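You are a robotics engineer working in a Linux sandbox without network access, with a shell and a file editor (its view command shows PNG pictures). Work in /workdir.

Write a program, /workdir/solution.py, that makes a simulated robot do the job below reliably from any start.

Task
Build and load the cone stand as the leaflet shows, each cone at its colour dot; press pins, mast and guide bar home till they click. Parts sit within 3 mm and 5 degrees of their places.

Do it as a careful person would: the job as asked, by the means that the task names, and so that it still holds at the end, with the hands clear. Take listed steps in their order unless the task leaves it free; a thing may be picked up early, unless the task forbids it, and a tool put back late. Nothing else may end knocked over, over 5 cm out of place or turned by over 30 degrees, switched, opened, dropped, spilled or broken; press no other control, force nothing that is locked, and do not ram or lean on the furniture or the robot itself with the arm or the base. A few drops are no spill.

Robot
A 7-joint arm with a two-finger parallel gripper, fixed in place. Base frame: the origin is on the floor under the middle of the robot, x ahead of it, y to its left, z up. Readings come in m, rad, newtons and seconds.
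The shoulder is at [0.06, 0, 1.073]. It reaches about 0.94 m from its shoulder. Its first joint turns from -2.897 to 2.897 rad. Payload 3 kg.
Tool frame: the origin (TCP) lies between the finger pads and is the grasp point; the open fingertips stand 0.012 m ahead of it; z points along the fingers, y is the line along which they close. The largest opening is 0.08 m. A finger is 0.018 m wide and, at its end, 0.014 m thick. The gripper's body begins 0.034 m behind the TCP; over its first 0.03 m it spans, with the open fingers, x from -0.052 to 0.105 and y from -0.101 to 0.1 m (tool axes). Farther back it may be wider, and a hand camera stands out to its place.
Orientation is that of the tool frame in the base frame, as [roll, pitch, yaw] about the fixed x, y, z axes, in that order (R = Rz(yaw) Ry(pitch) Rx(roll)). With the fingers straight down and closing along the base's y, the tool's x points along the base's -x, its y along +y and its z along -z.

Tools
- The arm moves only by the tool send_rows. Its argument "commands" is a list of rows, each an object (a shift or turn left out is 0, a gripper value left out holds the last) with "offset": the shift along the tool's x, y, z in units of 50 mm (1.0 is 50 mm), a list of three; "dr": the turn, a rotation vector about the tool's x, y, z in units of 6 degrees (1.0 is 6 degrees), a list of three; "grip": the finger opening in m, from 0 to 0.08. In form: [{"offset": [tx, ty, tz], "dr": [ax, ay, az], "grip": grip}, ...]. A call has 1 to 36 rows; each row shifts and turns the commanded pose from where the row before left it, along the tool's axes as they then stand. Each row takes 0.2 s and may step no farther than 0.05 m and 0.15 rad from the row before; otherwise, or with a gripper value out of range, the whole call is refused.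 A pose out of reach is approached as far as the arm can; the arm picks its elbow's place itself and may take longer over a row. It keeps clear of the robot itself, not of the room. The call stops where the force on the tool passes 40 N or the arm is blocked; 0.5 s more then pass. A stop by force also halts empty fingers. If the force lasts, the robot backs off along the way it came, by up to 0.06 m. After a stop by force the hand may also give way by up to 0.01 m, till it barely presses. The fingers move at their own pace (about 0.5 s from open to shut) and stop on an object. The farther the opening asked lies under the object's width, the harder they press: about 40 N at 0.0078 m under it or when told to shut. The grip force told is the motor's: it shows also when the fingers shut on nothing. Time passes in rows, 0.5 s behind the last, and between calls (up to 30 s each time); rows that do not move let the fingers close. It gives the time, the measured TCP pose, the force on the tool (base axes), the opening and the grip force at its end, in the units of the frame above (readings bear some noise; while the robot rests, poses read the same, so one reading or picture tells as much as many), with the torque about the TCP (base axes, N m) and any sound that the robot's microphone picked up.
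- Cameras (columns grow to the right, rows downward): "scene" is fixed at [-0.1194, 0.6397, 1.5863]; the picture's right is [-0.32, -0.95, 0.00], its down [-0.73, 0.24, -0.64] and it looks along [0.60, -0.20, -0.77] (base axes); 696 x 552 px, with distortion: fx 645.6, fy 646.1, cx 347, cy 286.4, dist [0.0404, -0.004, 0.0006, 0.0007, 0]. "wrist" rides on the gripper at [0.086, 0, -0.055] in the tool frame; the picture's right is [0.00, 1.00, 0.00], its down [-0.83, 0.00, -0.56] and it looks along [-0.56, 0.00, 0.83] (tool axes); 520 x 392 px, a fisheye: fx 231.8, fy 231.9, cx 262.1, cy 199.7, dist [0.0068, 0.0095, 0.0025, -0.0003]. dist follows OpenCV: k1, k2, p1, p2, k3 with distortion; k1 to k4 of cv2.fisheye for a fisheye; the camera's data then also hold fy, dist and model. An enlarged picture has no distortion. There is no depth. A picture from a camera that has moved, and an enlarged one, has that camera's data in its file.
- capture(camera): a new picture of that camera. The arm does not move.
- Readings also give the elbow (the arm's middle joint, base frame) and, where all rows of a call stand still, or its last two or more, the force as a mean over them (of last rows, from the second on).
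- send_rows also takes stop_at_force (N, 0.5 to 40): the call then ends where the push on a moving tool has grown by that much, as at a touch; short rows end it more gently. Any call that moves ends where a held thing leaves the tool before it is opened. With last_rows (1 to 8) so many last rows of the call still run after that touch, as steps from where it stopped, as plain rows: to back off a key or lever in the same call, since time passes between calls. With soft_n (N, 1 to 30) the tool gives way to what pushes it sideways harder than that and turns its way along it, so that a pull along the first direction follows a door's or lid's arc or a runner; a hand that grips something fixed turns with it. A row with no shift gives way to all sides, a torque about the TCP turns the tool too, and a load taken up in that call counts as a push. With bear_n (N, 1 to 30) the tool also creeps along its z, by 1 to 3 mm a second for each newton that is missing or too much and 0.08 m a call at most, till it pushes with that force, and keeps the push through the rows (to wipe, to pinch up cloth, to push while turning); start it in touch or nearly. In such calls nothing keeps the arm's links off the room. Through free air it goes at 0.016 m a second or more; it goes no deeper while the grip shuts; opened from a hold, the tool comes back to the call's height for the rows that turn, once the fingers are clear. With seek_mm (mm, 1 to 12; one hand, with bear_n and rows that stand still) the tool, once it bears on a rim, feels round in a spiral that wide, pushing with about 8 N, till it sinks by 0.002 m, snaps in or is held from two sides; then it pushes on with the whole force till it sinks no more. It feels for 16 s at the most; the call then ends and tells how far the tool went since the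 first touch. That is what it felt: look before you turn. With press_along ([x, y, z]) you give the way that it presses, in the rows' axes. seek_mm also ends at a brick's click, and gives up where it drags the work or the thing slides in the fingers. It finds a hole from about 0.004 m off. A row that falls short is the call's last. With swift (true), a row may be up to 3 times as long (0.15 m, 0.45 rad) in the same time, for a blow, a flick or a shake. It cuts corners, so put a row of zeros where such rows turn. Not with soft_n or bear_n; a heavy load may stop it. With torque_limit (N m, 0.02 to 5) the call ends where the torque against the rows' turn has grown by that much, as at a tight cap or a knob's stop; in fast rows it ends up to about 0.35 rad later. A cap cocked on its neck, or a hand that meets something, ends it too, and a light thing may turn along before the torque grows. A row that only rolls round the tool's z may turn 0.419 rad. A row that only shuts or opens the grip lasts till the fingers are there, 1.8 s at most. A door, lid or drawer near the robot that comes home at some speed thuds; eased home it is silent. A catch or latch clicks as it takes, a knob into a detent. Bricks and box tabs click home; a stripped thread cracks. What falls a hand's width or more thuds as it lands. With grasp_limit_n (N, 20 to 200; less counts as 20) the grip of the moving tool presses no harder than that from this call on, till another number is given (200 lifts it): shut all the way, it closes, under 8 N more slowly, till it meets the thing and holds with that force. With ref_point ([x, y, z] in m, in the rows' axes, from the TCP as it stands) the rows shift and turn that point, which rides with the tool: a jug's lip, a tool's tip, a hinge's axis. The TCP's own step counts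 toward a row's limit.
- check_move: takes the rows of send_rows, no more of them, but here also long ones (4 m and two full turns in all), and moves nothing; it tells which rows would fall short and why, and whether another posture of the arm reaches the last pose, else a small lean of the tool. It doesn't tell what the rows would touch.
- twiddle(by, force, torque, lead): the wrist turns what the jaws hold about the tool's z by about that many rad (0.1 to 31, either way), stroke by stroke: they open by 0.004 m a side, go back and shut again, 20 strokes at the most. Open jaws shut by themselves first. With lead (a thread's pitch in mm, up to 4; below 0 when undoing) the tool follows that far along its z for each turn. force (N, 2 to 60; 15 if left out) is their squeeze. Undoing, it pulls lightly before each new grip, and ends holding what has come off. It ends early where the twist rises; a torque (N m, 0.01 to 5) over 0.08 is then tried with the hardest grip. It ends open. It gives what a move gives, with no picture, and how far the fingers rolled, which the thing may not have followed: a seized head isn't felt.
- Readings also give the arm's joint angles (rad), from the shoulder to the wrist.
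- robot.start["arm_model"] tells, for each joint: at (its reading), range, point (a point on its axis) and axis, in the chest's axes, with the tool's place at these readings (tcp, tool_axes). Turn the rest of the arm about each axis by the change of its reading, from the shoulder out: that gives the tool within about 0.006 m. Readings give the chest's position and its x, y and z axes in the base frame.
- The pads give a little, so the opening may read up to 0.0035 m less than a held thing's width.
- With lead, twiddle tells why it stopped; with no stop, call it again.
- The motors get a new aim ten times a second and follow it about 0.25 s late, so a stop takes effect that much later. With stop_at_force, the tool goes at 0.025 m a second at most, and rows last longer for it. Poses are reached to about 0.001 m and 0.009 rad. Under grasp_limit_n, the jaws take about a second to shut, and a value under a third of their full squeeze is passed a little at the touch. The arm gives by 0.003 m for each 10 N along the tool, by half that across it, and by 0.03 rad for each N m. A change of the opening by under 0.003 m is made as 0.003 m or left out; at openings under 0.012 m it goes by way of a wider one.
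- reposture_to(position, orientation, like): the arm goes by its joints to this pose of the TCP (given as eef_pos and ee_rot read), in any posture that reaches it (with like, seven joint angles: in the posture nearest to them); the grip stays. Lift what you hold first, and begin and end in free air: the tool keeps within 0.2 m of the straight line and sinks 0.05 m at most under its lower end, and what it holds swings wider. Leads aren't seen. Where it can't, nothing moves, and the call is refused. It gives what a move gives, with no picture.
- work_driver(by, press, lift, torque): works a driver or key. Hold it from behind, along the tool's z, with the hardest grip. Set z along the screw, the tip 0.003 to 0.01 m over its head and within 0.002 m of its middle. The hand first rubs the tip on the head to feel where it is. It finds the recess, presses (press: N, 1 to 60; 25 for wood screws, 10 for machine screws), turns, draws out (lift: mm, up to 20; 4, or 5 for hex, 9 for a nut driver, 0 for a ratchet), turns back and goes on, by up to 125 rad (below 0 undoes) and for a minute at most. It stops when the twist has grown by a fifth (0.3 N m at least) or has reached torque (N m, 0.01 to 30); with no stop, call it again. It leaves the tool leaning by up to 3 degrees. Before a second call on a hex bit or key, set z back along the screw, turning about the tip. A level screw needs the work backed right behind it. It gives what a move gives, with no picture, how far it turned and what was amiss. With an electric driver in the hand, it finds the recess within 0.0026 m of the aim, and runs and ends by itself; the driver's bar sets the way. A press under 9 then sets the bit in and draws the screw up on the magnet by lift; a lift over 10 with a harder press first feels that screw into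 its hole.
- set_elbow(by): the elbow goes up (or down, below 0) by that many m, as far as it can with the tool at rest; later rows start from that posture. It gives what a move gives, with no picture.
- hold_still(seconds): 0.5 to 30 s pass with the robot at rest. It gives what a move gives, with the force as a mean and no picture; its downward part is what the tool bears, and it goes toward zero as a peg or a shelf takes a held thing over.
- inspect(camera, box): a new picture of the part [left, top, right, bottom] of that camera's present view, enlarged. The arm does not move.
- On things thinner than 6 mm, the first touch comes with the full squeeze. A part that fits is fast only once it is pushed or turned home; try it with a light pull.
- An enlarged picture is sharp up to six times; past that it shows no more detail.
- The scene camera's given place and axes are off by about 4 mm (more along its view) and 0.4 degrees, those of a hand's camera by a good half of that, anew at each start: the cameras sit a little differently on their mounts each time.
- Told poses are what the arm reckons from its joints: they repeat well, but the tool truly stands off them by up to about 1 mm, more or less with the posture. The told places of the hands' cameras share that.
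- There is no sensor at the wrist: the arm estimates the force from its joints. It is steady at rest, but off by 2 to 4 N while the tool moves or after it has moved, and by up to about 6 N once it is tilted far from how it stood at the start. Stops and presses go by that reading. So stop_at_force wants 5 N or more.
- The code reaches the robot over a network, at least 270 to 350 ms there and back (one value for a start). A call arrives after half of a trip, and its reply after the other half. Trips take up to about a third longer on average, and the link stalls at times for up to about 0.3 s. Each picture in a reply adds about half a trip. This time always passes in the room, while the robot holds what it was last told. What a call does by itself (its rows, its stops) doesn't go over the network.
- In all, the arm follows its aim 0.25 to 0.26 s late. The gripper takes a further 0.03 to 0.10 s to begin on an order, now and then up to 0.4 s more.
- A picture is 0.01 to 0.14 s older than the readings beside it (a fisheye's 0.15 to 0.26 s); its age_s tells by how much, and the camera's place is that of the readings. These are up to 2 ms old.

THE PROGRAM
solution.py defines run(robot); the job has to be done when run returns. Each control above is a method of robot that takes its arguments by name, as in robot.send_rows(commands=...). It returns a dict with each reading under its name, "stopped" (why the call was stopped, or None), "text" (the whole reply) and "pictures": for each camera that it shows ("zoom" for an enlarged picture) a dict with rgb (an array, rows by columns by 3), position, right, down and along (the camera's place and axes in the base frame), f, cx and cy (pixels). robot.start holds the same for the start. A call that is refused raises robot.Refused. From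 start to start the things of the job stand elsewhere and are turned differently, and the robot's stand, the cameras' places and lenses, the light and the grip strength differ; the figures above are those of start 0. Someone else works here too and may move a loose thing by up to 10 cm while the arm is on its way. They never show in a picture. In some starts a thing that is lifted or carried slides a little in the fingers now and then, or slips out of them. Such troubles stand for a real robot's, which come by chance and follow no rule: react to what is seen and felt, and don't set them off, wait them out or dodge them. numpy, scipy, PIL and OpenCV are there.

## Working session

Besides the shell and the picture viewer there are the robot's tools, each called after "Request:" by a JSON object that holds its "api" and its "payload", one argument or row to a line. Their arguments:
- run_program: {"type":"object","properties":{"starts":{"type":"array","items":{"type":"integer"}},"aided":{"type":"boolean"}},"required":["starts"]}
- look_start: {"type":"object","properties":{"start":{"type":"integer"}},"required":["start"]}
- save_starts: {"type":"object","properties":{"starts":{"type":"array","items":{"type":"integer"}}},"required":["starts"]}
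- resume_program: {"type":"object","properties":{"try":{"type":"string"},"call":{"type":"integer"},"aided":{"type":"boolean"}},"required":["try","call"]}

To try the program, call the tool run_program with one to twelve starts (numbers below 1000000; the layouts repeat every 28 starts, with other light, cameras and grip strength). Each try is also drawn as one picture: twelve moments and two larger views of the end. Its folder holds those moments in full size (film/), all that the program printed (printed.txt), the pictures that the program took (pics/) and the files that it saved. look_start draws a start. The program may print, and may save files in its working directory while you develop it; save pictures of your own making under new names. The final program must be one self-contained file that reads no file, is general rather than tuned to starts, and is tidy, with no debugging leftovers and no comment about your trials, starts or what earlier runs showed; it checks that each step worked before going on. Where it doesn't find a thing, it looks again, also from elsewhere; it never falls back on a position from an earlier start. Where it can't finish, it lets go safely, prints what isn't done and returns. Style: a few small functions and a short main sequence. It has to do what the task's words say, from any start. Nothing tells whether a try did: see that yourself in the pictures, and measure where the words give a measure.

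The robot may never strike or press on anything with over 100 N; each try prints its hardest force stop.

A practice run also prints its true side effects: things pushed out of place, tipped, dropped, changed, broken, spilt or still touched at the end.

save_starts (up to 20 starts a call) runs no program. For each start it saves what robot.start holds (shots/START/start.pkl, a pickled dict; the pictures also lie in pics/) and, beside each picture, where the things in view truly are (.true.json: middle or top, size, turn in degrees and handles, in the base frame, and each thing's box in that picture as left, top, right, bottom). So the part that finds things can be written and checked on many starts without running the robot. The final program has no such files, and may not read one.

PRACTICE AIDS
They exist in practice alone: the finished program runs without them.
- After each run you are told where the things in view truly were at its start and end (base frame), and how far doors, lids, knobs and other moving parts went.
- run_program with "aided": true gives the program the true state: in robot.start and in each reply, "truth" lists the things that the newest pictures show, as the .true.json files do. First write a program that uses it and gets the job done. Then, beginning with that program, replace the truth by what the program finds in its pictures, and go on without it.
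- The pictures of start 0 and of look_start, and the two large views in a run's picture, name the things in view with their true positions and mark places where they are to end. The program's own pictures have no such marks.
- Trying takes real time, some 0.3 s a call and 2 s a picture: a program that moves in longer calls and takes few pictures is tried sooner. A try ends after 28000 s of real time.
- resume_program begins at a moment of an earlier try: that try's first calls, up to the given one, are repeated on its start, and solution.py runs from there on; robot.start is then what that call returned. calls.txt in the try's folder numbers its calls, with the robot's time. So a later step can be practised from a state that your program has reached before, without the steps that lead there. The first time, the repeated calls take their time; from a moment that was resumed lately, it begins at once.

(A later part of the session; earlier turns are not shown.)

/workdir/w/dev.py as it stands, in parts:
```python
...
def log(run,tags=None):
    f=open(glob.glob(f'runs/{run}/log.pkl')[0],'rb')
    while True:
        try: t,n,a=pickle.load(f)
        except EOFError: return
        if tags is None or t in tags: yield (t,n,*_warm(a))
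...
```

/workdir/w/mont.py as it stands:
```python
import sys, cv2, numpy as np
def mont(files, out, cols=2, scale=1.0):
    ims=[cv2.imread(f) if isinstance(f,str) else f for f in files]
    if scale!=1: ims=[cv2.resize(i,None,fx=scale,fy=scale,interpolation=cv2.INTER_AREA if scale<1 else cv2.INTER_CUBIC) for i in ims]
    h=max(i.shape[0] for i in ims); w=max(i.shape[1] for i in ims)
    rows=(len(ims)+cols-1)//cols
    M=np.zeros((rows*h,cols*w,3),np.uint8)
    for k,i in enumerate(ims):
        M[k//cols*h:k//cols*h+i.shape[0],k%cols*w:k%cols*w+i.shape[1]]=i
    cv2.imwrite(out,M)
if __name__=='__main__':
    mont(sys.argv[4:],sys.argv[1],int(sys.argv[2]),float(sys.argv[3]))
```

View /workdir/w/a.png

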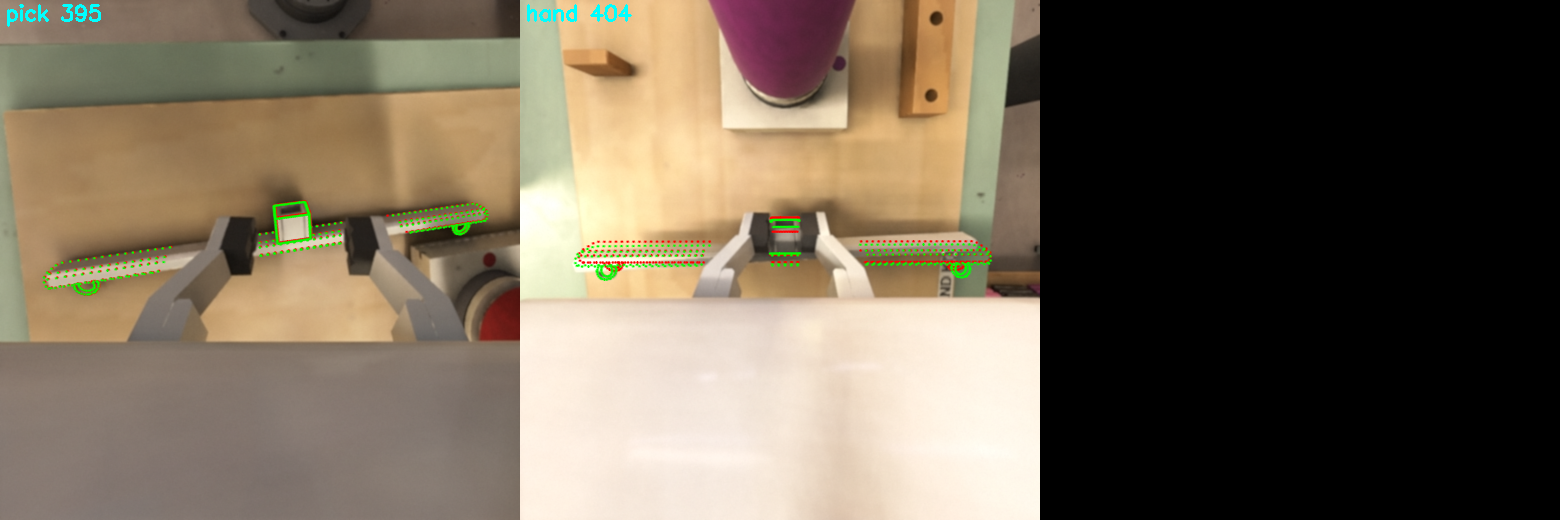

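```bash
cd /workdir; cat > w/t97.py <<'E'
exec(open('w/dev.py').read())
H=[x for x in log('056_start234',['hand']) if x[1]>398]; ims=[]
for t,n,vs,a,b in H:
    print(n,len(vs))
    for v in vs: ims.append(v.rgb[...,::-1])
Q={n:(name,np.array(p),np.array(r),w,f) for t,n,name,q,p,r,w,f,_ in log('056_start234',['q'])}
for n in range(395,408):
    if n in Q: print(n,*Q[n])
C=[x for x in log('056_start234',['close'])][1]
ims+=[v.rgb[...,::-1] for v in C[3][0]][:6]
mont(ims[:2]+ims[-6:],'w/a.png',4,0.8)
E
python3 w/t97.py
```

```text
401 2
404 2
395 send_rows [0.5615 0.3023 0.8078] [ 2.965 -0.569 -2.344] 0.039 0.0
396 send_rows [0.5628 0.3018 0.8082] [ 2.955 -0.59  -2.339] 0.039 0.0
397 send_rows [0.5624 0.3025 0.7693] [ 2.955 -0.592 -2.337] 0.039 0.1
398 send_rows [0.5627 0.3027 0.7697] [ 2.96  -0.59  -2.337] 0.0203 35.7
399 send_rows [0.2891 0.6817 0.7896] [ 3.141 -0.518 -0.787] 0.0191 36.2
405 send_rows [0.5621 0.3026 0.8031] [ 2.955 -0.588 -2.337] 0.0191 36.1
406 send_rows [0.5624 0.3028 0.7797] [ 2.963 -0.592 -2.341] 0.0192 36.2
407 send_rows [0.5624 0.3029 0.7799] [ 2.955 -0.588 -2.334] 0.0232 0.1
```

View /workdir/w/a.png

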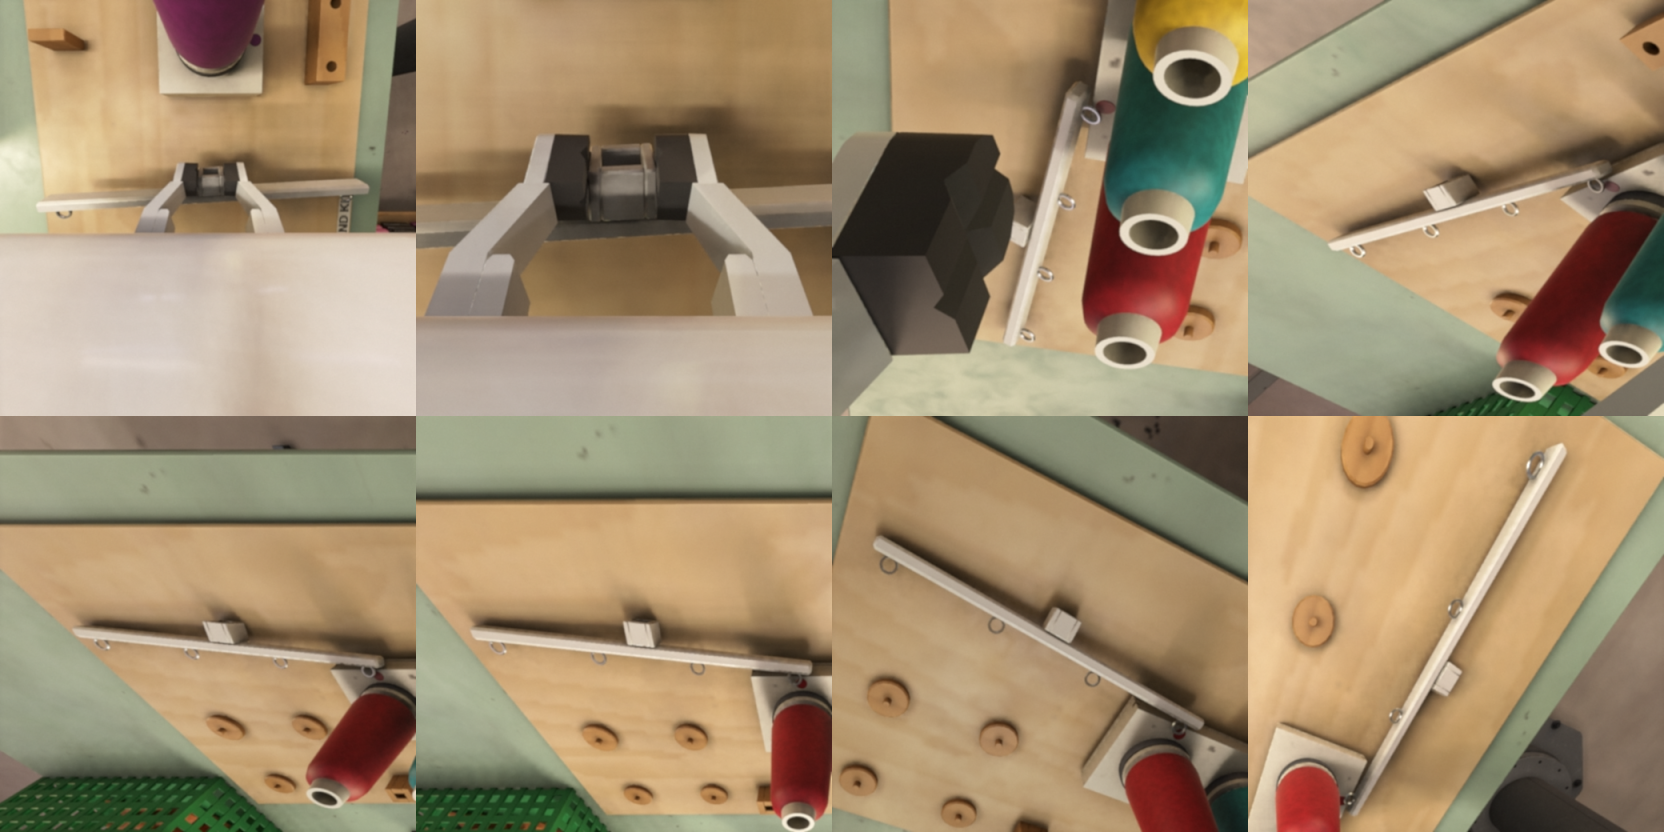

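```bash
cd /workdir && ls && ls src w old && wc -l src/* && cat src/90_job.py
```

```text
build.sh
old
pics
runs
shots
solution.py
src
start0
w
old:
solution_051.py
src_014
src_016
src_017
src_018
src_019
src_035
src_036
src_037
src_038
src_041
src_044
src_047
src_051

src:
10_head.py
20_shapes.py
25_kit.py
30_camera.py
40_fit.py
50_arm.py
60_base.py
70_survey.py
80_plan.py
85_bench.py
90_job.py

w:
_r.py
a.png
a1.png
acc.py
b.png
ba.py
ba2.py
c.png
dbg.py
dev.py
e1.py
e10.py
e11.py
e12.py
e2.py
e3.py
e4.py
e5.py
e6.py
e7.py
e9.py
ev.py
exp1.py
exp_settle.py
fallen.pkl
final.py
hook_199.py
hook_mast.py
inj.py
last_dev.py
lib0.py
lyingbar.pkl
m.png
m10.py
m11.py
m12.py
m13.py
m14.py
m15.py
m16.py
m2.py
m5.py
m6.py
m7.py
m8.py
m9.py
mast199.pkl
meas.py
meas2.py
meas3.py
meas4.py
mkres.py
mont.py
mount0.npy
nov.py
o1.txt
o2.txt
o3.txt
p1.py
p2.py
p3.py
p50.py
p51.py
p52.py
p53.py
p54.py
p55.py
p56.py
p57.py
p58.py
p59.py
p60.py
p70.py
p71.py
p72.py
p73.py
p80.py
p81.py
p82.py
q.py
res.py
show.py
stock28.pkl
stock29.pkl
stock30.pkl
stock31.pkl
stock33.pkl
stock36.pkl
stock37.pkl
stock40.pkl
stock41.pkl
sub.py
t1.py
t10.py
t11.py
t12.py
t13.py
t14.py
t15.py
t16.py
t17.py
t18.py
t19.py
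t2.py
t20.py
t3.py
t30.py
t31.py
t32.py
t33.py
t34.py
t35.py
t36.py
t37.py
t38.py
t39.py
t4.py
t40.py
t41.py
t42.py
t43.py
t44.py
t45.py
t46.py
t47.py
t48.py
t49.py
t5.py
t50.py
t51.py
t52.py
t53.py
t54.py
t55.py
t56.py
t57.py
t58.py
t59.py
t6.py
t60.py
t61.py
t62.py
t63.py
t64.py
t65.py
t66.py
t67.py
t68.py
t69.py
t7.py
t70.py
t71.py
t72.py
t73.py
t74.py
t75.py
t76.py
t77.py
t78.py
t79.py
t8.py
t80.py
t81.py
t82.py
t83.py
t84.py
t85.py
t86.py
t9.py
t90.py
t91.py
t92.py
t93.py
t94.py
t95.py
t96.py
t97.py
tr.py
   82 src/10_head.py
   57 src/20_shapes.py
  146 src/25_kit.py
   63 src/30_camera.py
  129 src/40_fit.py
  203 src/50_arm.py
   68 src/60_base.py
  217 src/70_survey.py
  163 src/80_plan.py
  158 src/85_bench.py
  433 src/90_job.py
 1719 total
# ---------------------------------------------------------------- handling one part

TOUCH = 8  # newtons


def pinch(arm, kind):
    """Shut the fingers on a part; the tool's pose.  Felt would pinch its peg, so it is held lightly and lifted at once."""
    down, tool, up = arm.pose, arm.measured, arm.pose.shifted(Z * 17 * MM)
    for opening in kind.squeezes:
        if not arm.follow([arm.pose, arm.pose, up, up], grip=opening, grasp_limit_n=20):
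            arm.go(up, grip=opening)
        if arm.holds(kind):
            return tool
        note("  EMPTY", arm.opening)
        arm.grip(kind.opening)
        arm.go(down, stop_at_force=TOUCH)
    if not kind.squeezes:
        arm.grip(0)
    if not arm.holds(kind):
        raise Trouble("the fingers shut on nothing")
    return arm.measured


def sight(bench, part, above):
    """The part as close pictures show it: from over it and, where that leaves doubt, from the side too."""
    arm, kind = bench.arm, part.kind
    bench.travel(above, grip=kind.opening)
    views = arm.looks(part)
    seen, quality = refit(part, views, (3, 0.7), (1.5, 2), tries=6)
    if kind is BAR or quality < 0.8 * kind.clear:
        note("doubt", f"q {quality:.2f}")
        views += bench.side_looks(part, above)
        bench.travel(above)
        guesses = [part, recognise(seen, views, kind.sure)[0] if kind is BAR else seen]
        seen, quality = likelier([refit(guess, views, (4, 4), (2, 2), tries=6) for guess in guesses], views)
    note("pick", f"q {quality:.2f}", bench.base.inv.R @ (seen.middle - part.middle) * 1e3, angle(seen.pose.axis, part.pose.axis) / DEG)
    keep("pick", views, part, seen)
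    if quality < 0.2:
        raise Trouble("it is no longer where it was")
    return seen if part.upright else end_for_end(seen, views)


def pick(bench, part, grasp):
    """Look again at a part and take it; False if it is too far from where it was thought to be for this grasp."""
    arm, kind = bench.arm, part.kind
    note("PICK", tell(part), f"cost {grasp.cost:.2f} rise {grasp.rise * 1e3:.0f}", round(yaw_of((bench.base.inv @ grasp.pose).R) / DEG), round(angle(grasp.pose.axis, -Z) / DEG))
    rise = part.skin[:, 2].max() + 20 * MM - grasp.pose(np.concatenate(fingers(kind.opening)))[:, 2].min()
    seen = sight(bench, part, grasp.pose.shifted(Z * rise))
    if np.linalg.norm(seen.core - part.core, axis=1).max() > 6 * MM:
        note("REPLAN", tell(seen))
        part.pose = seen.pose
        return False
    goal = (grasp.pose.shifted(seen.middle - part.middle) if kind.round and part.upright
            else seen.pose @ part.pose.inv @ grasp.pose) @ Pose(-arm.centre)
    arm.go(Pose((*goal.p[:2], arm.pose.p[2]), goal.R))
    arm.go(goal.shifted(-Z * 3 * MM * (kind.thin and grasp.rise > 8 * MM)), stop_at_force=TOUCH)
    if arm.measured.p[2] > goal.p[2] + 2.5 * MM:
        bench.bumps.append(arm.measured(np.concatenate([finger[finger[:, 2] > 9 * MM] for finger in fingers(arm.opening)])))
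        raise Trouble("the fingers met something")
    tool = pinch(arm, kind)
    note("grip", arm.opening, arm.reading["gripper_force"], (tool.p - goal.p) * 1e3)
    end = min(seen.ends, key=lambda one: np.linalg.norm(one.pose(Z * kind.grips[0][0]) - tool.p))
    bench.loose.remove(part)
    bench.load, bench.origin = Part(kind, squared(Part(kind, tool.inv @ end.pose)).pose.shifted(arm.centre)), tool
    return True


def in_hand(arm, load):
    """The load as pictures show it in the fingers, where it may have slid or turned."""
    kind, sway, pivot = load.kind, 6 if load.kind.round else 2.5, Pose(load.pose(Z * load.pose.inv.p[2]))
    if not arm.holds(kind):
        raise Trouble("it has slipped from the fingers")

    def near(pose, views, sway, tries):
        """Neither the size of squashed felt nor the look along the guide bar tells how far off they are."""
        blind = kind is PAD or kind is BAR and abs(load.pose.R[1, 0]) < 0.5
        frame = arm.pose @ Pose(pivot.p, turn(Y * np.arctan(load.pose.axis[0] / load.pose.axis[2]) * blind))
        turns = (1.5, sway, 0) if kind.round else (0.3, sway, 0.5)
        pose, quality = fit(kind.held or kind.shape, pose, views, frame, (0.1 if blind else 1.5, 0.5, 3), turns, tries=tries)
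        share = shown(Part(kind, pose), views) / shown(Part(kind, arm.pose @ load.pose), views)
        return pose, quality * min(1.1 * share, 1) ** 2

    def closely(pose):
        """A turn about the grip is hard to see, so it is only believed if it fits clearly better than a slide."""
        views, grip = arm.looks(Part(kind, pose)), load.pose.inv(pivot.p)
        keep("hand", views, Part(kind, arm.pose @ load.pose), Part(kind, pose))
        slid = near(Pose(pose(grip), arm.pose.R @ load.pose.R) @ Pose(-grip), views, 0.4, 8)
        turned = near(pose, views, sway, 8)
        return turned if turned[1] > slid[1] + 0.05 else slid

    pose, quality = closely(arm.pose @ load.pose)
    q0 = quality
    if quality < 0.8 * kind.clear:
        steps, tilts = np.arange(-10, 11, 5) * MM, np.arange(-60, 61, 2 * sway) * DEG
        slips = [arm.pose @ pivot.nudged(slip) @ pivot.inv @ load.pose
                 for slip in np.r_[grid(steps, [0], steps, [0], [0], [0]), grid([0], [0], steps[1:], [0], tilts, [0])]]
        wide = [arm.look(np.concatenate([slip(kind.shape.at[::20]) for slip in slips]))]
        pose, quality = fittest([(pose, quality), closely(fittest(near(slip, wide, sway, 0) for slip in slips)[0])])
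    new = Part(kind, arm.pose.inv @ pose)
    note("hand", f"q {q0:.2f} {quality:.2f}", (new.pose(Z * load.pose.inv.p[2]) - load.pose(Z * load.pose.inv.p[2])) * 1e3, (new.pose.p - load.pose.p) * 1e3, Rotation.from_matrix(new.pose.R @ load.pose.R.T).as_rotvec() / DEG, arm.opening, arm.reading["gripper_force"])
    if quality < kind.clear / 3:
        raise Trouble("it is not to be seen in the fingers")
    if kind is PIN and quality > 0.8 * kind.clear:
        arm.centre = new.pose(Z * new.pose.inv.p[2]) * Y
    return new


def hover(bench, seat, height):
    """Carry the load to some height over its seat and see how it sits in the fingers; the plan to release it."""
    for _ in range(3):
        planned, release = bench.load, plan_release(bench.arm.joints, bench.relief(), bench.load, seat, 6 * MM)
        if release.pose is None:
            raise Trouble("there is no room to set it down")
        bench.travel(release.pose.shifted(seat.pose.axis * height * seat.upright + Z * (20 * MM - release.rise * bool(height))))
        bench.load = in_hand(bench.arm, planned)
        if angle(planned.pose.axis, bench.load.pose.axis) < 6 * DEG:
            return release
    raise Trouble("it keeps turning in the fingers")


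def aligned(tool, load, target):
    """The tool pose, turned as little as can be, that brings the load to the target."""
    now = tool @ load.pose
    R = swing(now.axis, target.pose.axis) @ now.R
    if not load.kind.round:
        R = max((target.pose.R @ spin.R for spin in load.kind.spins), key=lambda other: np.trace(other.T @ R))
    return Pose(target.pose.p, R) @ load.pose.inv


def held_well(load):
    """Whether the fingers close on a part's axis, rather than holding it by their very tips."""
    return np.linalg.norm(load.pose.inv.p[:2]) < 6 * MM


def peck(arm, seated, foot, entry):
    """Try for a hole at spots along the camera's line of sight.  Feeling round would only bend a long or slanting hold."""
    ahead, height = unit(-seated.R[:, 0] * (1, 1, 0)), entry + 8 * MM
    for step in np.array([0, -1, 1, -2, 2, -3, 3]) * 1.5 * MM:
        spot = seated.shifted(ahead * step)
        arm.settle(spot.shifted(Z * height), foot)
        arm.go(spot, step=0.7 * MM, stop_at_force=6)
        note("peck", step * 1e3, (arm.measured.p[2] - seated.p[2]) * 1e3, arm.reading["ft_force"])
        if arm.measured.p[2] - spot.p[2] < 7 * MM:
            return
        height = max(arm.measured.p[2] - spot.p[2], entry) + 5 * MM
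        arm.go(spot.shifted(Z * height))


def insert(bench, target):
    """Line the load up over the target by sight and lower it with a light touch; the tool's pose once it is in."""
    arm, kind, up = bench.arm, target.kind, target.pose.axis
    entry = kind.entry - kind.seat
    for reach, aside in ((3, 0), (5, 1.2), (7, -1.2)):
        rise = hover(bench, target, entry).rise
        seated, foot, arm.clicked = aligned(arm.pose, bench.load, target), bench.load.pose.p, False
        if kind is MAST or kind is PIN and angle(seated.axis, -up) > 25 * DEG:
            peck(arm, seated @ Pose(Y * aside * MM), foot, entry)
        else:
            arm.settle(seated.shifted(up * (entry + 8 * MM)), foot)
            arm.go(seated.shifted(up * (rise or -2 * MM)), stop_at_force=TOUCH)
            if kind is not PAD and abs(arm.measured.p[2] - seated.p[2] - entry) < 3 * MM:
                arm.feel(-up, reach)
                note("seek", arm.reading["stopped"])
        note("down", f"{(arm.measured.p[2] - seated.p[2]) * 1e3:.1f} of {rise * 1e3:.1f}", (bench.base.inv.R @ (arm.measured(bench.load.pose.p) - target.pose.p))[:2] * 1e3, arm.reading["ft_force"], arm.clicked, round(yaw_of((bench.base.inv @ seated).R) / DEG), round(angle(seated.axis, -Z) / DEG))
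        if arm.measured.p[2] - seated.p[2] < kind.slide + (12 if held_well(bench.load) else 7) * MM:
            return Pose(arm.measured.p, seated.R)
    raise Trouble("it does not go in")


def press(arm, seated):
    """Push down harder and harder, making up for how the arm bends, till it clicks."""
    for _ in range(9):
        straight = Pose((*seated.p[:2], arm.measured.p[2]), seated.R)
        gave = arm.go((straight @ arm.measured.inv @ arm.pose).shifted(-Z * 3 * MM))
        note("press", (arm.measured.p - seated.p) * 1e3, arm.reading["ft_force"], arm.clicked)
        if arm.clicked or not gave:
            break
    arm.go(Pose((*seated.p[:2], arm.measured.p[2]), seated.R))


def let_go(bench):
    """Ease the grip so that the part can settle, open and lift clear.  From the guide bar the fingers draw back first."""
    arm, kind = bench.arm, bench.load.kind
    for opening in (arm.opening + 4 * MM, max(kind.opening, arm.opening + 0.01)):
        arm.grip(min(opening, 0.08))
    bench.load = None
    back = arm.pose.shifted(-arm.pose.axis * 0.03 * (kind is BAR))
    arm.go(back, Pose((*back.p[:2], arm.pose.p[2] + 0.06), back.R))


def check(bench, target):
    """See where the part that was just let go at the target has come to rest."""
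    views = [bench.arm.look(target.skin)]
    if target.kind is MAST and target.planted:
        views += bench.side_looks(target, bench.arm.pose)
    seen, quality = refit(target, views, (0.3 if target.planted else 2, 1), (2, 2), tries=6)
    note("check", f"q {quality:.2f}", bench.base.inv.R @ (seen.pose.p - target.pose.p) * 1e3, bench.base.inv.R @ seen.pose.axis / DEG)
    keep("check", views, target, seen)
    if quality < 0.2:
        raise Trouble("it is not where it was put")
    if target.planted and not bench.arm.clicked:
        seen = end_for_end(seen, views)
    bench.loose.append(seen)
    bench.suspects = [seen]
    return seen


def fit_part(bench, part, grasp, target):
    """Take a part to its target.  One that is held by the very fingertips is left to be pressed with a new grip."""
    bench.suspects = [part, target]
    if not pick(bench, part, grasp):
        return
    seated = insert(bench, target)
    pressed = part.kind.clicks and held_well(bench.load)
    if pressed:
        press(bench.arm, seated)
        if part.kind is BAR and not bench.arm.clicked:
            raise Trouble("it does not click onto the mast")
    let_go(bench)
    seen = check(bench, target)
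    if not seen.sits_at(target):
        if bench.arm.clicked or not part.kind.clicks:
            raise Trouble("it does not sit right")
    elif part.kind is MAST and pressed and not bench.arm.clicked:
        seen.pose = seen.flipped.pose  # its ends look alike, but only its foot clicks


def move_part(bench, part, grasp, spot):
    """Take a part to a free spot and lower it till it touches."""
    arm = bench.arm
    bench.suspects = [part, spot]
    if not pick(bench, part, grasp):
        return
    rise = hover(bench, spot, 0).rise
    down = aligned(arm.pose, bench.load, spot).shifted(Z * max(rise - 4 * MM, -2 * MM))
    arm.go(down.shifted(Z * 20 * MM))
    arm.go(down, stop_at_force=TOUCH)
    arm.go(arm.measured)
    let_go(bench)
    check(bench, spot)
    bench.loose[-1] = levelled(bench.loose[-1], bench.base)


def put_back(bench):
    """If the fingers still hold something, lower it where it was taken and let go."""
    arm = bench.arm
    if bench.load and arm.holds(bench.load.kind):
        with suppress(Trouble):
            bench.travel(bench.origin.shifted(Z * 35 * MM))
        arm.go(Pose((*arm.pose.p[:2], bench.origin.p[2]), arm.pose.R), stop_at_force=TOUCH)
        let_go(bench)
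    bench.load = None


# ---------------------------------------------------------------- making room

AWKWARD = 13  # the cost from which a plan is only followed if there is no other


def easy(part):
    """The most that a plan for a part should cost."""
    return 2.8 if part.upright else AWKWARD


def due(bench, kind):
    """The targets of the jobs up to the first one for a kind of part."""
    return [bench.target(*job) for job in bench.jobs[:[kind for kind, _ in bench.jobs].index(kind) + 1]]


def onward(bench, part, place):
    """The grasp that would take a loose part from some place to its target, once that is due."""
    *earlier, target = due(bench, part.kind)
    return plan_grasp(bench.arm.joints, bench.relief([*earlier, place], without=[part]), place, target)


def within_reach(bench, part, without):
    """A tool pose that would lift a part from where it is if some others were gone."""
    relief = bench.relief([part], without)
    return next(filter(None, (plan_hold(bench.arm.joints, relief, hold).pose for hold in holds(part, part))), None)


def set_aside(bench, part, keep_clear=()):
    """Move a part to a free spot from which it can go on easily, standing if that can be done, or else into the open."""
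    relief, room, stopgaps = bench.relief(), bench.relief(due(bench, part.kind)[:-1], without=[part]), []
    for points in keep_clear:
        room.add(points)
    can_lie = not part.upright if part.kind is BAR else part.kind is not PAD
    for lying in itertools.compress((False, True), (not part.kind.sunk, can_lie)):
        spots = free_spots(room, part, lying)
        for count in (15, 15, 30, 30) if lying else (5, 10):
            plans = [(plan_grasp(bench.arm.joints, relief, part, spot), spot) for spot in itertools.islice(spots, count)]
            plans = [(onward(bench, part, spot).cost, grasp, spot) for grasp, spot in plans if grasp.pose]
            stopgaps += plans
            for cost, grasp, spot in sorted(plans, key=lambda plan: np.round(plan[0] + plan[1].cost / 2)):
                if cost < 0.9 * easy(spot):
                    move_part(bench, part, grasp, spot)
                    return True
    if stopgaps and not part.upright and not same_place(part, stopgaps[0][2]):
        move_part(bench, part, *stopgaps[0][1:])
        return True
    return False


def push(bench, part, start, end):
    """Push a part along with shut fingers, and see where it went."""
    arm, shift = bench.arm, end.p - start.p
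    bench.suspects = [part, Part(part.kind, part.pose.shifted(shift))]
    note("PUSH", tell(part), bench.base.inv.R @ shift * 1e3, (bench.base.inv @ start).p * 1e3, round(yaw_of((bench.base.inv @ start).R) / DEG), round(angle(start.axis, -Z) / DEG))
    bench.travel(start.shifted(Z * 0.04), grip=0)
    arm.look(part.skin)
    arm.settle(start.shifted(Z * 0.04))
    if arm.go(start, stop_at_force=TOUCH):
        arm.go(start.shifted(shift + unit(shift) * 7 * MM), stop_at_force=TOUCH)
    note("pushed", (bench.base.inv @ arm.measured).p * 1e3, arm.reading["stopped"])
    arm.go(arm.pose.shifted(Z * 0.03 - unit(shift) * 4 * MM))
    bench.search()


def plan_shove(bench, part, without):
    """The tool poses that push a part from a wall or a post and then take it.  What may roll is pushed lengthwise."""
    relief, along = bench.relief(without=[part, *without]), unit(part.along * (1, 1, 0))
    if part.lying or part.kind is BAR:
        ways = [sign * way for way in (bench.base.R[:, 0], along) if abs(way @ along) > 0.75 for sign in (1, -1)]
    else:
        ways = [bench.base.R @ turn(Z * bearing * DEG) @ X for bearing in range(0, 360, 45) if part.kind in (PAD, HOLDER)]
    inner = part.core[3:-3] if part.kind.thin else 0.85 * part.skin[::10] + 0.15 * part.middle
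    for distance, way in itertools.product(np.arange(0.04, 0.3, 0.02), ways):
        moved = Part(part.kind, part.pose.shifted(way * distance))
        clear = relief.lift(np.concatenate(dotted(inner, inner + way * distance, 3 * MM)), 0) < 0
        level = abs(relief.lift(moved.middle[None], 0) - relief.lift(part.middle[None], 0)) < 2 * MM
        start = clear and level and plan_push(bench.arm.joints, relief, part, way * distance)
        grasp = start and within_reach(bench, moved, [part, *without])
        if grasp:
            return [start, start.shifted(way * distance), grasp]
    return []


def dig_out(bench, part):
    """Push a part to where it can be taken, or set aside the nearest loose part that keeps the hand from it."""
    poses, gone = plan_shove(bench, part, []), []
    if poses:
        push(bench, part, *poses[:2])
        return True
    for other in sorted(bench.loose, key=lambda other: np.linalg.norm(other.middle - part.middle))[1:13]:
        grasp = within_reach(bench, part, [*gone, other])
        poses = [grasp] * 2 if grasp else plan_shove(bench, part, [*gone, other])
        if not poses:
            gone.append(other)
        elif set_aside(bench, other, [pose(hand(part.kind.opening)) for pose in poses + bench.arm.joints.line(*poses[:2])]):
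            return True
    return False


def make_way(bench, parts):
    """Help on one of some parts that cannot go straight to their targets; False if there is no way to."""
    stuck = [part for part in parts if not within_reach(bench, part, [])]
    return any(set_aside(bench, part) for part in parts if part not in stuck) or any(dig_out(bench, part) for part in stuck)


# ---------------------------------------------------------------- the job

def book(bench, jobs):
    """Strike off a job whose part sits at its place and, where it has to, has clicked.  Note how pins and mast lean."""
    for part, (kind, post) in itertools.product(bench.loose, jobs):
        if part.sits_at(bench.target(kind, post)) and (bench.arm.clicked or not kind.clicks):
            bench.loose.remove(part)
            bench.fitted[kind, post], bench.arm.clicked = part, False
            if kind.sunk:
                foot, pose = bench.posts[post].p, part.pose
                bench.posts[post] = Pose(foot, swing(pose.axis, pose(Z * kind.length) - foot) @ pose.R)
            return True
    return False


def install(bench, jobs):
    """Work on the handiest of some jobs.  A part that has fallen on the base would be in the way, so it goes first."""
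    targets, relief = [bench.target(*job) for job in jobs], bench.relief()
    parts = [part for part in bench.loose if part.kind in dict(jobs)]
    parts = [part for part in parts if (np.abs(bench.base.inv(part.core)[:, :2]) < (0.15, 0.03)).all(1).any()] or parts
    plans = [(part, plan_grasp(bench.arm.joints, relief, part, target), target) for part in parts
             for target in [min((one for one in targets if one.kind is part.kind), key=lambda one: not same_place(part, one))]]
    part, grasp, target = min(plans, key=lambda plan: plan[1].cost, default=(None, NO_CHOICE, None))
    if grasp.cost < AWKWARD or not make_way(bench, parts):
        if grasp.pose is None:
            bench.suspects = parts
            raise Trouble("it is not in sight and within reach")
        fit_part(bench, part, grasp, target)


def advance(bench):
    """Take one step; True if a job is done.  The cones and the mast would shut the guide bar in, so it is freed first."""
    jobs = [job for job in bench.jobs if job[0].shape is bench.jobs[0][0].shape]
    if book(bench, jobs):
        return True
    bars = [part for part in bench.loose if part.kind is BAR and len(jobs) == 4 and jobs[0][0] in CONES]
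    if not make_way(bench, [bar for bar in bars if onward(bench, bar, bar).cost > easy(bar)]):
        install(bench, jobs)
    return False


def do_next_job(bench):
    """Keep at it till one more part is fitted.  After any trouble the hand is emptied and the table searched."""
    troubles, upset, bench.bumps = [], False, []
    for _ in range(25):
        try:
            if upset:
                put_back(bench)
                bench.search()
            upset = False
            if advance(bench):
                return
        except (Trouble, bench.arm.robot.Refused) as trouble:
            note("TROUBLE", trouble)
            troubles, upset = [*troubles, str(trouble)], True
            if len(troubles) > 9 or troubles.count(str(trouble)) > 4:
                break
    raise Trouble(f"{bench.jobs[0][0].name}: " + "; ".join(dict.fromkeys(troubles or ["it does not go home"])))


def run(robot):
    bench = Bench(robot)
    try:
        bench.take_stock()
        while bench.jobs:
            do_next_job(bench)
        print("The stand is built and loaded.")
    except Exception as trouble:
        note("END", traceback.format_exc())
        put_back(bench)
        print(f"Stopped ({trouble}). Not fitted:", ", ".join(kind.name for kind, _ in bench.jobs) or "any part")
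    if bench.leaflet:
        with suppress(Trouble):
            bench.travel(bench.base @ PERCH)
```

```bash
cd /workdir && cat src/80_plan.py
```

```text
# ---------------------------------------------------------------- planning

class Relief:
    """The height of all that stands on the table."""
    CELL, CORNER, SIZE = 2 * MM, np.array([-0.7, -0.5]), np.array([700, 550])

    def __init__(self, base, points):
        self.base, self.top, self.widened = base, np.full(self.SIZE, TABLE, "f4"), {}
        self.add(points)

    def add(self, points):
        points = self.base.inv(points)
        np.maximum.at(self.top, self.index(points), points[:, 2])

    def index(self, points):
        cells = np.clip((points[..., :2] - self.CORNER) / self.CELL, 0, self.SIZE - 1).astype(int)
        return cells[..., 0], cells[..., 1]

    def lift(self, points, margin):
        """How far the points must be raised to be over all that comes within `margin` of them."""
        if margin not in self.widened:
            disc = cv2.getStructuringElement(cv2.MORPH_ELLIPSE, (2 * round(margin / self.CELL) + 1,) * 2)
            self.widened[margin] = cv2.dilate(self.top, disc)
        points = self.base.inv(points)
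        return (self.widened[margin][self.index(points)] - points[..., 2]).max(-1)


def hand(opening):
    """Points on the hand, with some room to spare ahead of its body."""
    return np.concatenate([HAND + 2 * MM * Z, *fingers(opening)])


Choice = namedtuple("Choice", "cost pose rise")
NO_CHOICE = Choice(np.inf, None, 0)


def best_pose(joints, relief, poses, body, give):
    """Of the tool poses, raised by at most `give` where need be, the one with most room and the easiest posture."""
    choices = []
    for pose in (pose for pose in poses if pose.axis[2] < -0.45):
        points = pose(body)
        rise = max(relief.lift(points, 4 * MM) + 2 * MM, 0)
        if rise <= give:
            tight = sum(relief.lift(points, margin * MM) > rise - MM for margin in (6, 8, 10))
            choices.append(Choice(0.4 * tight + rise / (give + MM), pose.shifted(Z * rise), rise))
    if choices:
        reached, q, wrists = joints.solve([choice.pose.shifted(Z * up) for up in (0, 0.1) for choice in choices])
        effort = np.where(reached, joints.effort(q), np.inf).reshape(2, -1).max(0)
        choices = [choice._replace(cost=choice.cost + more) for choice, more, wrist in zip(choices, effort, wrists)
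                   if more < np.inf and relief.lift(wrist, 10 * MM) < -10 * MM]
    return min(choices, key=lambda choice: choice.cost, default=NO_CHOICE)


def plan_release(joints, relief, load, seat, slack=0):
    """The tool pose at which to let go of the load, a part in the tool's frame, so that it ends on its seat."""
    poses = [seat.pose @ spin @ load.pose.inv for spin in load.kind.spins]
    give = 14 * MM if seat.lying else load.kind.slide
    return best_pose(joints, relief, poses, hand(load.kind.opening), give + slack)


def squared(load):
    """A part in the tool's frame as the closing fingers leave it: midway between them and square to them."""
    axis, height = unit(load.pose.axis * (1, 0, 1)), load.pose.inv.p[2]
    squares = [Pose(load.pose(Z * height) * (1, 0, 1), np.c_[np.cross(Y, axis), Y, axis] @ turn(Z * spin * DEG))
               for spin in ([0] if load.kind.round else range(0, 360, 90))]
    return Part(load.kind, max(squares, key=lambda one: np.trace(one.R.T @ load.pose.R)) @ Pose(-Z * height))


Hold = namedtuple("Hold", "cost end tool give")


def holds(part, seat):
    """The ways to hold a part on its way to its seat, those first in which the hand stays straightest."""
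    kind, tilts, ways = part.kind, np.r_[-150:151:10, -45, 45] * DEG, []
    if seat.planted:
        tilts = tilts[tilts > -25 * DEG]  # or the camera would look along the rod
    for end, tilt, roll, (height, side) in itertools.product(part.ends, tilts, kind.rolls, kind.grips):
        first, last = (abs(abs(tilt) - angle(one.pose.axis, Z)) for one in (end, seat))
        if max(first, last) < 63 * DEG:
            cost = (first ** 2 + last ** 2) / (35 * DEG) ** 2 + abs(roll) / 8 + 2 * (height != kind.grips[0][0])
            tool = Pose(Z * height, turn(Z * side * DEG) @ facing(0, tilt) @ turn(X * roll * DEG))
            fingertip = 12 * MM * np.cos(first) + 9.5 * MM * np.sin(first)
            bite = 1.5 * MM if end.lying and (kind.thin or seat.lying) else 6 * MM
            ways.append(Hold(cost, end, tool, fingertip - bite))
    return sorted(ways, key=lambda hold: hold.cost)


def plan_hold(joints, relief, hold):
    poses = [hold.end.pose @ spin @ hold.tool for spin in hold.end.kind.spins]
    return best_pose(joints, relief, poses, hand(hold.end.kind.opening), hold.give)


def plan_grasp(joints, relief, part, seat):
    """The tool pose at which to take a part so that it can be set on its seat."""
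    best = NO_CHOICE
    for hold in holds(part, seat):
        if hold.cost >= best.cost:
            break
        grasp = plan_hold(joints, relief, hold)
        if hold.cost + grasp.cost < best.cost:
            release = plan_release(joints, relief, squared(Part(part.kind, grasp.pose.inv @ hold.end.pose)), seat)
            best = min(best, grasp._replace(cost=hold.cost + grasp.cost + release.cost), key=lambda one: one.cost)
    return best


def plan_push(joints, relief, part, shift):
    """The tool pose from which shut fingers can push a lying part by a shift.  They may all but brush a wall."""
    way, skin, tips = unit(shift), part.skin, np.concatenate(fingers(0))
    tail = skin[skin @ way < (skin @ way).min() + 3 * MM]
    tail = np.r_[tail[:, :2].mean(0), max(tail[:, 2].min(), skin[:, 2].max() - 35 * MM)]
    body = np.r_[HAND, tips - 3.5 * MM * np.sign(tips) * (1, 1, 0)]
    for aside, (tilt, yaw) in itertools.product(np.array([0, 2, -2, 4, -4, 6, -6, 8, -8]) * MM,
                                                grid((0, 10, -10), range(0, 360, 90)) * DEG):
        R = facing(np.arctan2(way[1], way[0]) + yaw, tilt)
        front = tips[tips[:, 2] > 9 * MM - part.kind.width / 2] @ R.T
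        pose = Pose(tail + np.cross(Z, way) * aside - way * ((front @ way).max() + 7 * MM) - Z * front[:, 2].min(), R)
        swept = np.concatenate(body + dotted(0 * shift, shift + way * 7 * MM, 6 * MM)[:, None] @ R)
        choice = best_pose(joints, relief, [pose], np.r_[body, swept], 3 * MM)
        if choice.pose:
            return choice.pose
    return None


def free_spots(relief, part, lying):
    """Places on the board, the roomiest and nearest first, where a part can be put down and taken up again."""
    kind, lean, axis = part.kind, turn(Y * part.kind.topples * DEG * lying), part.pose.axis
    R = lean @ turn(Z * np.pi / 2 * (lying and kind is BAR))
    if kind is MAST and part.lying:
        R = turn(-Z * np.arctan2(axis[1], axis[0])) @ part.pose.R
    rest = Pose((0, 0, 0), swing(R[:, 2], lean[:, 2]) @ R) @ Pose(-Z * kind.length / 2)
    skin = rest(kind.shape.skin)
    floor = BOARD - skin[:, 2].min()
    places = sorted(grid(np.arange(-0.36, 0.37, 0.03), np.arange(-0.09, 0.14, 0.03), [floor]), key=np.linalg.norm)
    yaws = (0, 180, 270, 225, 315, 90) if lying else (0,) if kind.round else (0, 90, 45, 135)
    spots = [Pose(place, turn(Z * yaw * DEG)) for place, yaw in itertools.product(places, yaws)]
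    for margin, tilt in ((30, 50), (12, 50), (12, 70), (12, 120)):
        height = kind.grips[0 if tilt < 90 else -1][0]
        tool = Pose(rest(Z * height) + Z * 14 * MM * lying, lean @ facing(0, tilt * DEG * lying))
        body = np.r_[skin * (1, 1, 0) + Z * skin[:, 2].min(), tool(hand(kind.opening))]
        for spot in list(spots):
            on_board = (np.abs(spot(skin[::20])[:, :2]) < (0.39, 0.15)).all()
            if on_board and relief.lift(relief.base(spot(body)), margin * MM) < MM:
                spots.remove(spot)
                yield Part(kind, relief.base @ spot @ rest)


def route(joints, relief, start, goal, body, floor):
    """Stops on a way that goes straight up, across over all things and if it can over `floor`, and straight down."""
    hub = Pose(relief.base(-0.06 * Y))
    for floor, by_hub, first, last in itertools.product((floor, TABLE), (0, 1), (1, 2), (1, 2)):
        out, home = ([end, Pose(end.p, facing(yaw_of(end.R)))][:count] for end, count in ((start, first), (goal, last)))
        detour = [Pose(hub.p, turn(Z * (joints.bearing(hub) - joints.bearing(end))) @ end.R) for end in (out[-1], home[-1])]
        marks = out + detour * by_hub + home[::-1]
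        level = [Pose(pose.p * (1, 1, 0), pose.R) for pose in marks]
        bodies = [pose(body) for a, b in zip(level, level[1:]) for pose in [a, *joints.line(a, b, 0.01)]]
        height = max(*(relief.lift(points, 14 * MM) + 12 * MM for points in bodies),
                     hub.p[2] + floor - min(points[:, 2].min() for points in bodies))
        stops = [*(pose.shifted(Z * max(height - pose.p[2], 0)) for pose in marks), goal]
        if joints.allow([pose for a, b in zip(stops, stops[1:]) for pose in joints.line(a, b)]):
            return stops
    raise Trouble("the arm has no clear way there")
```

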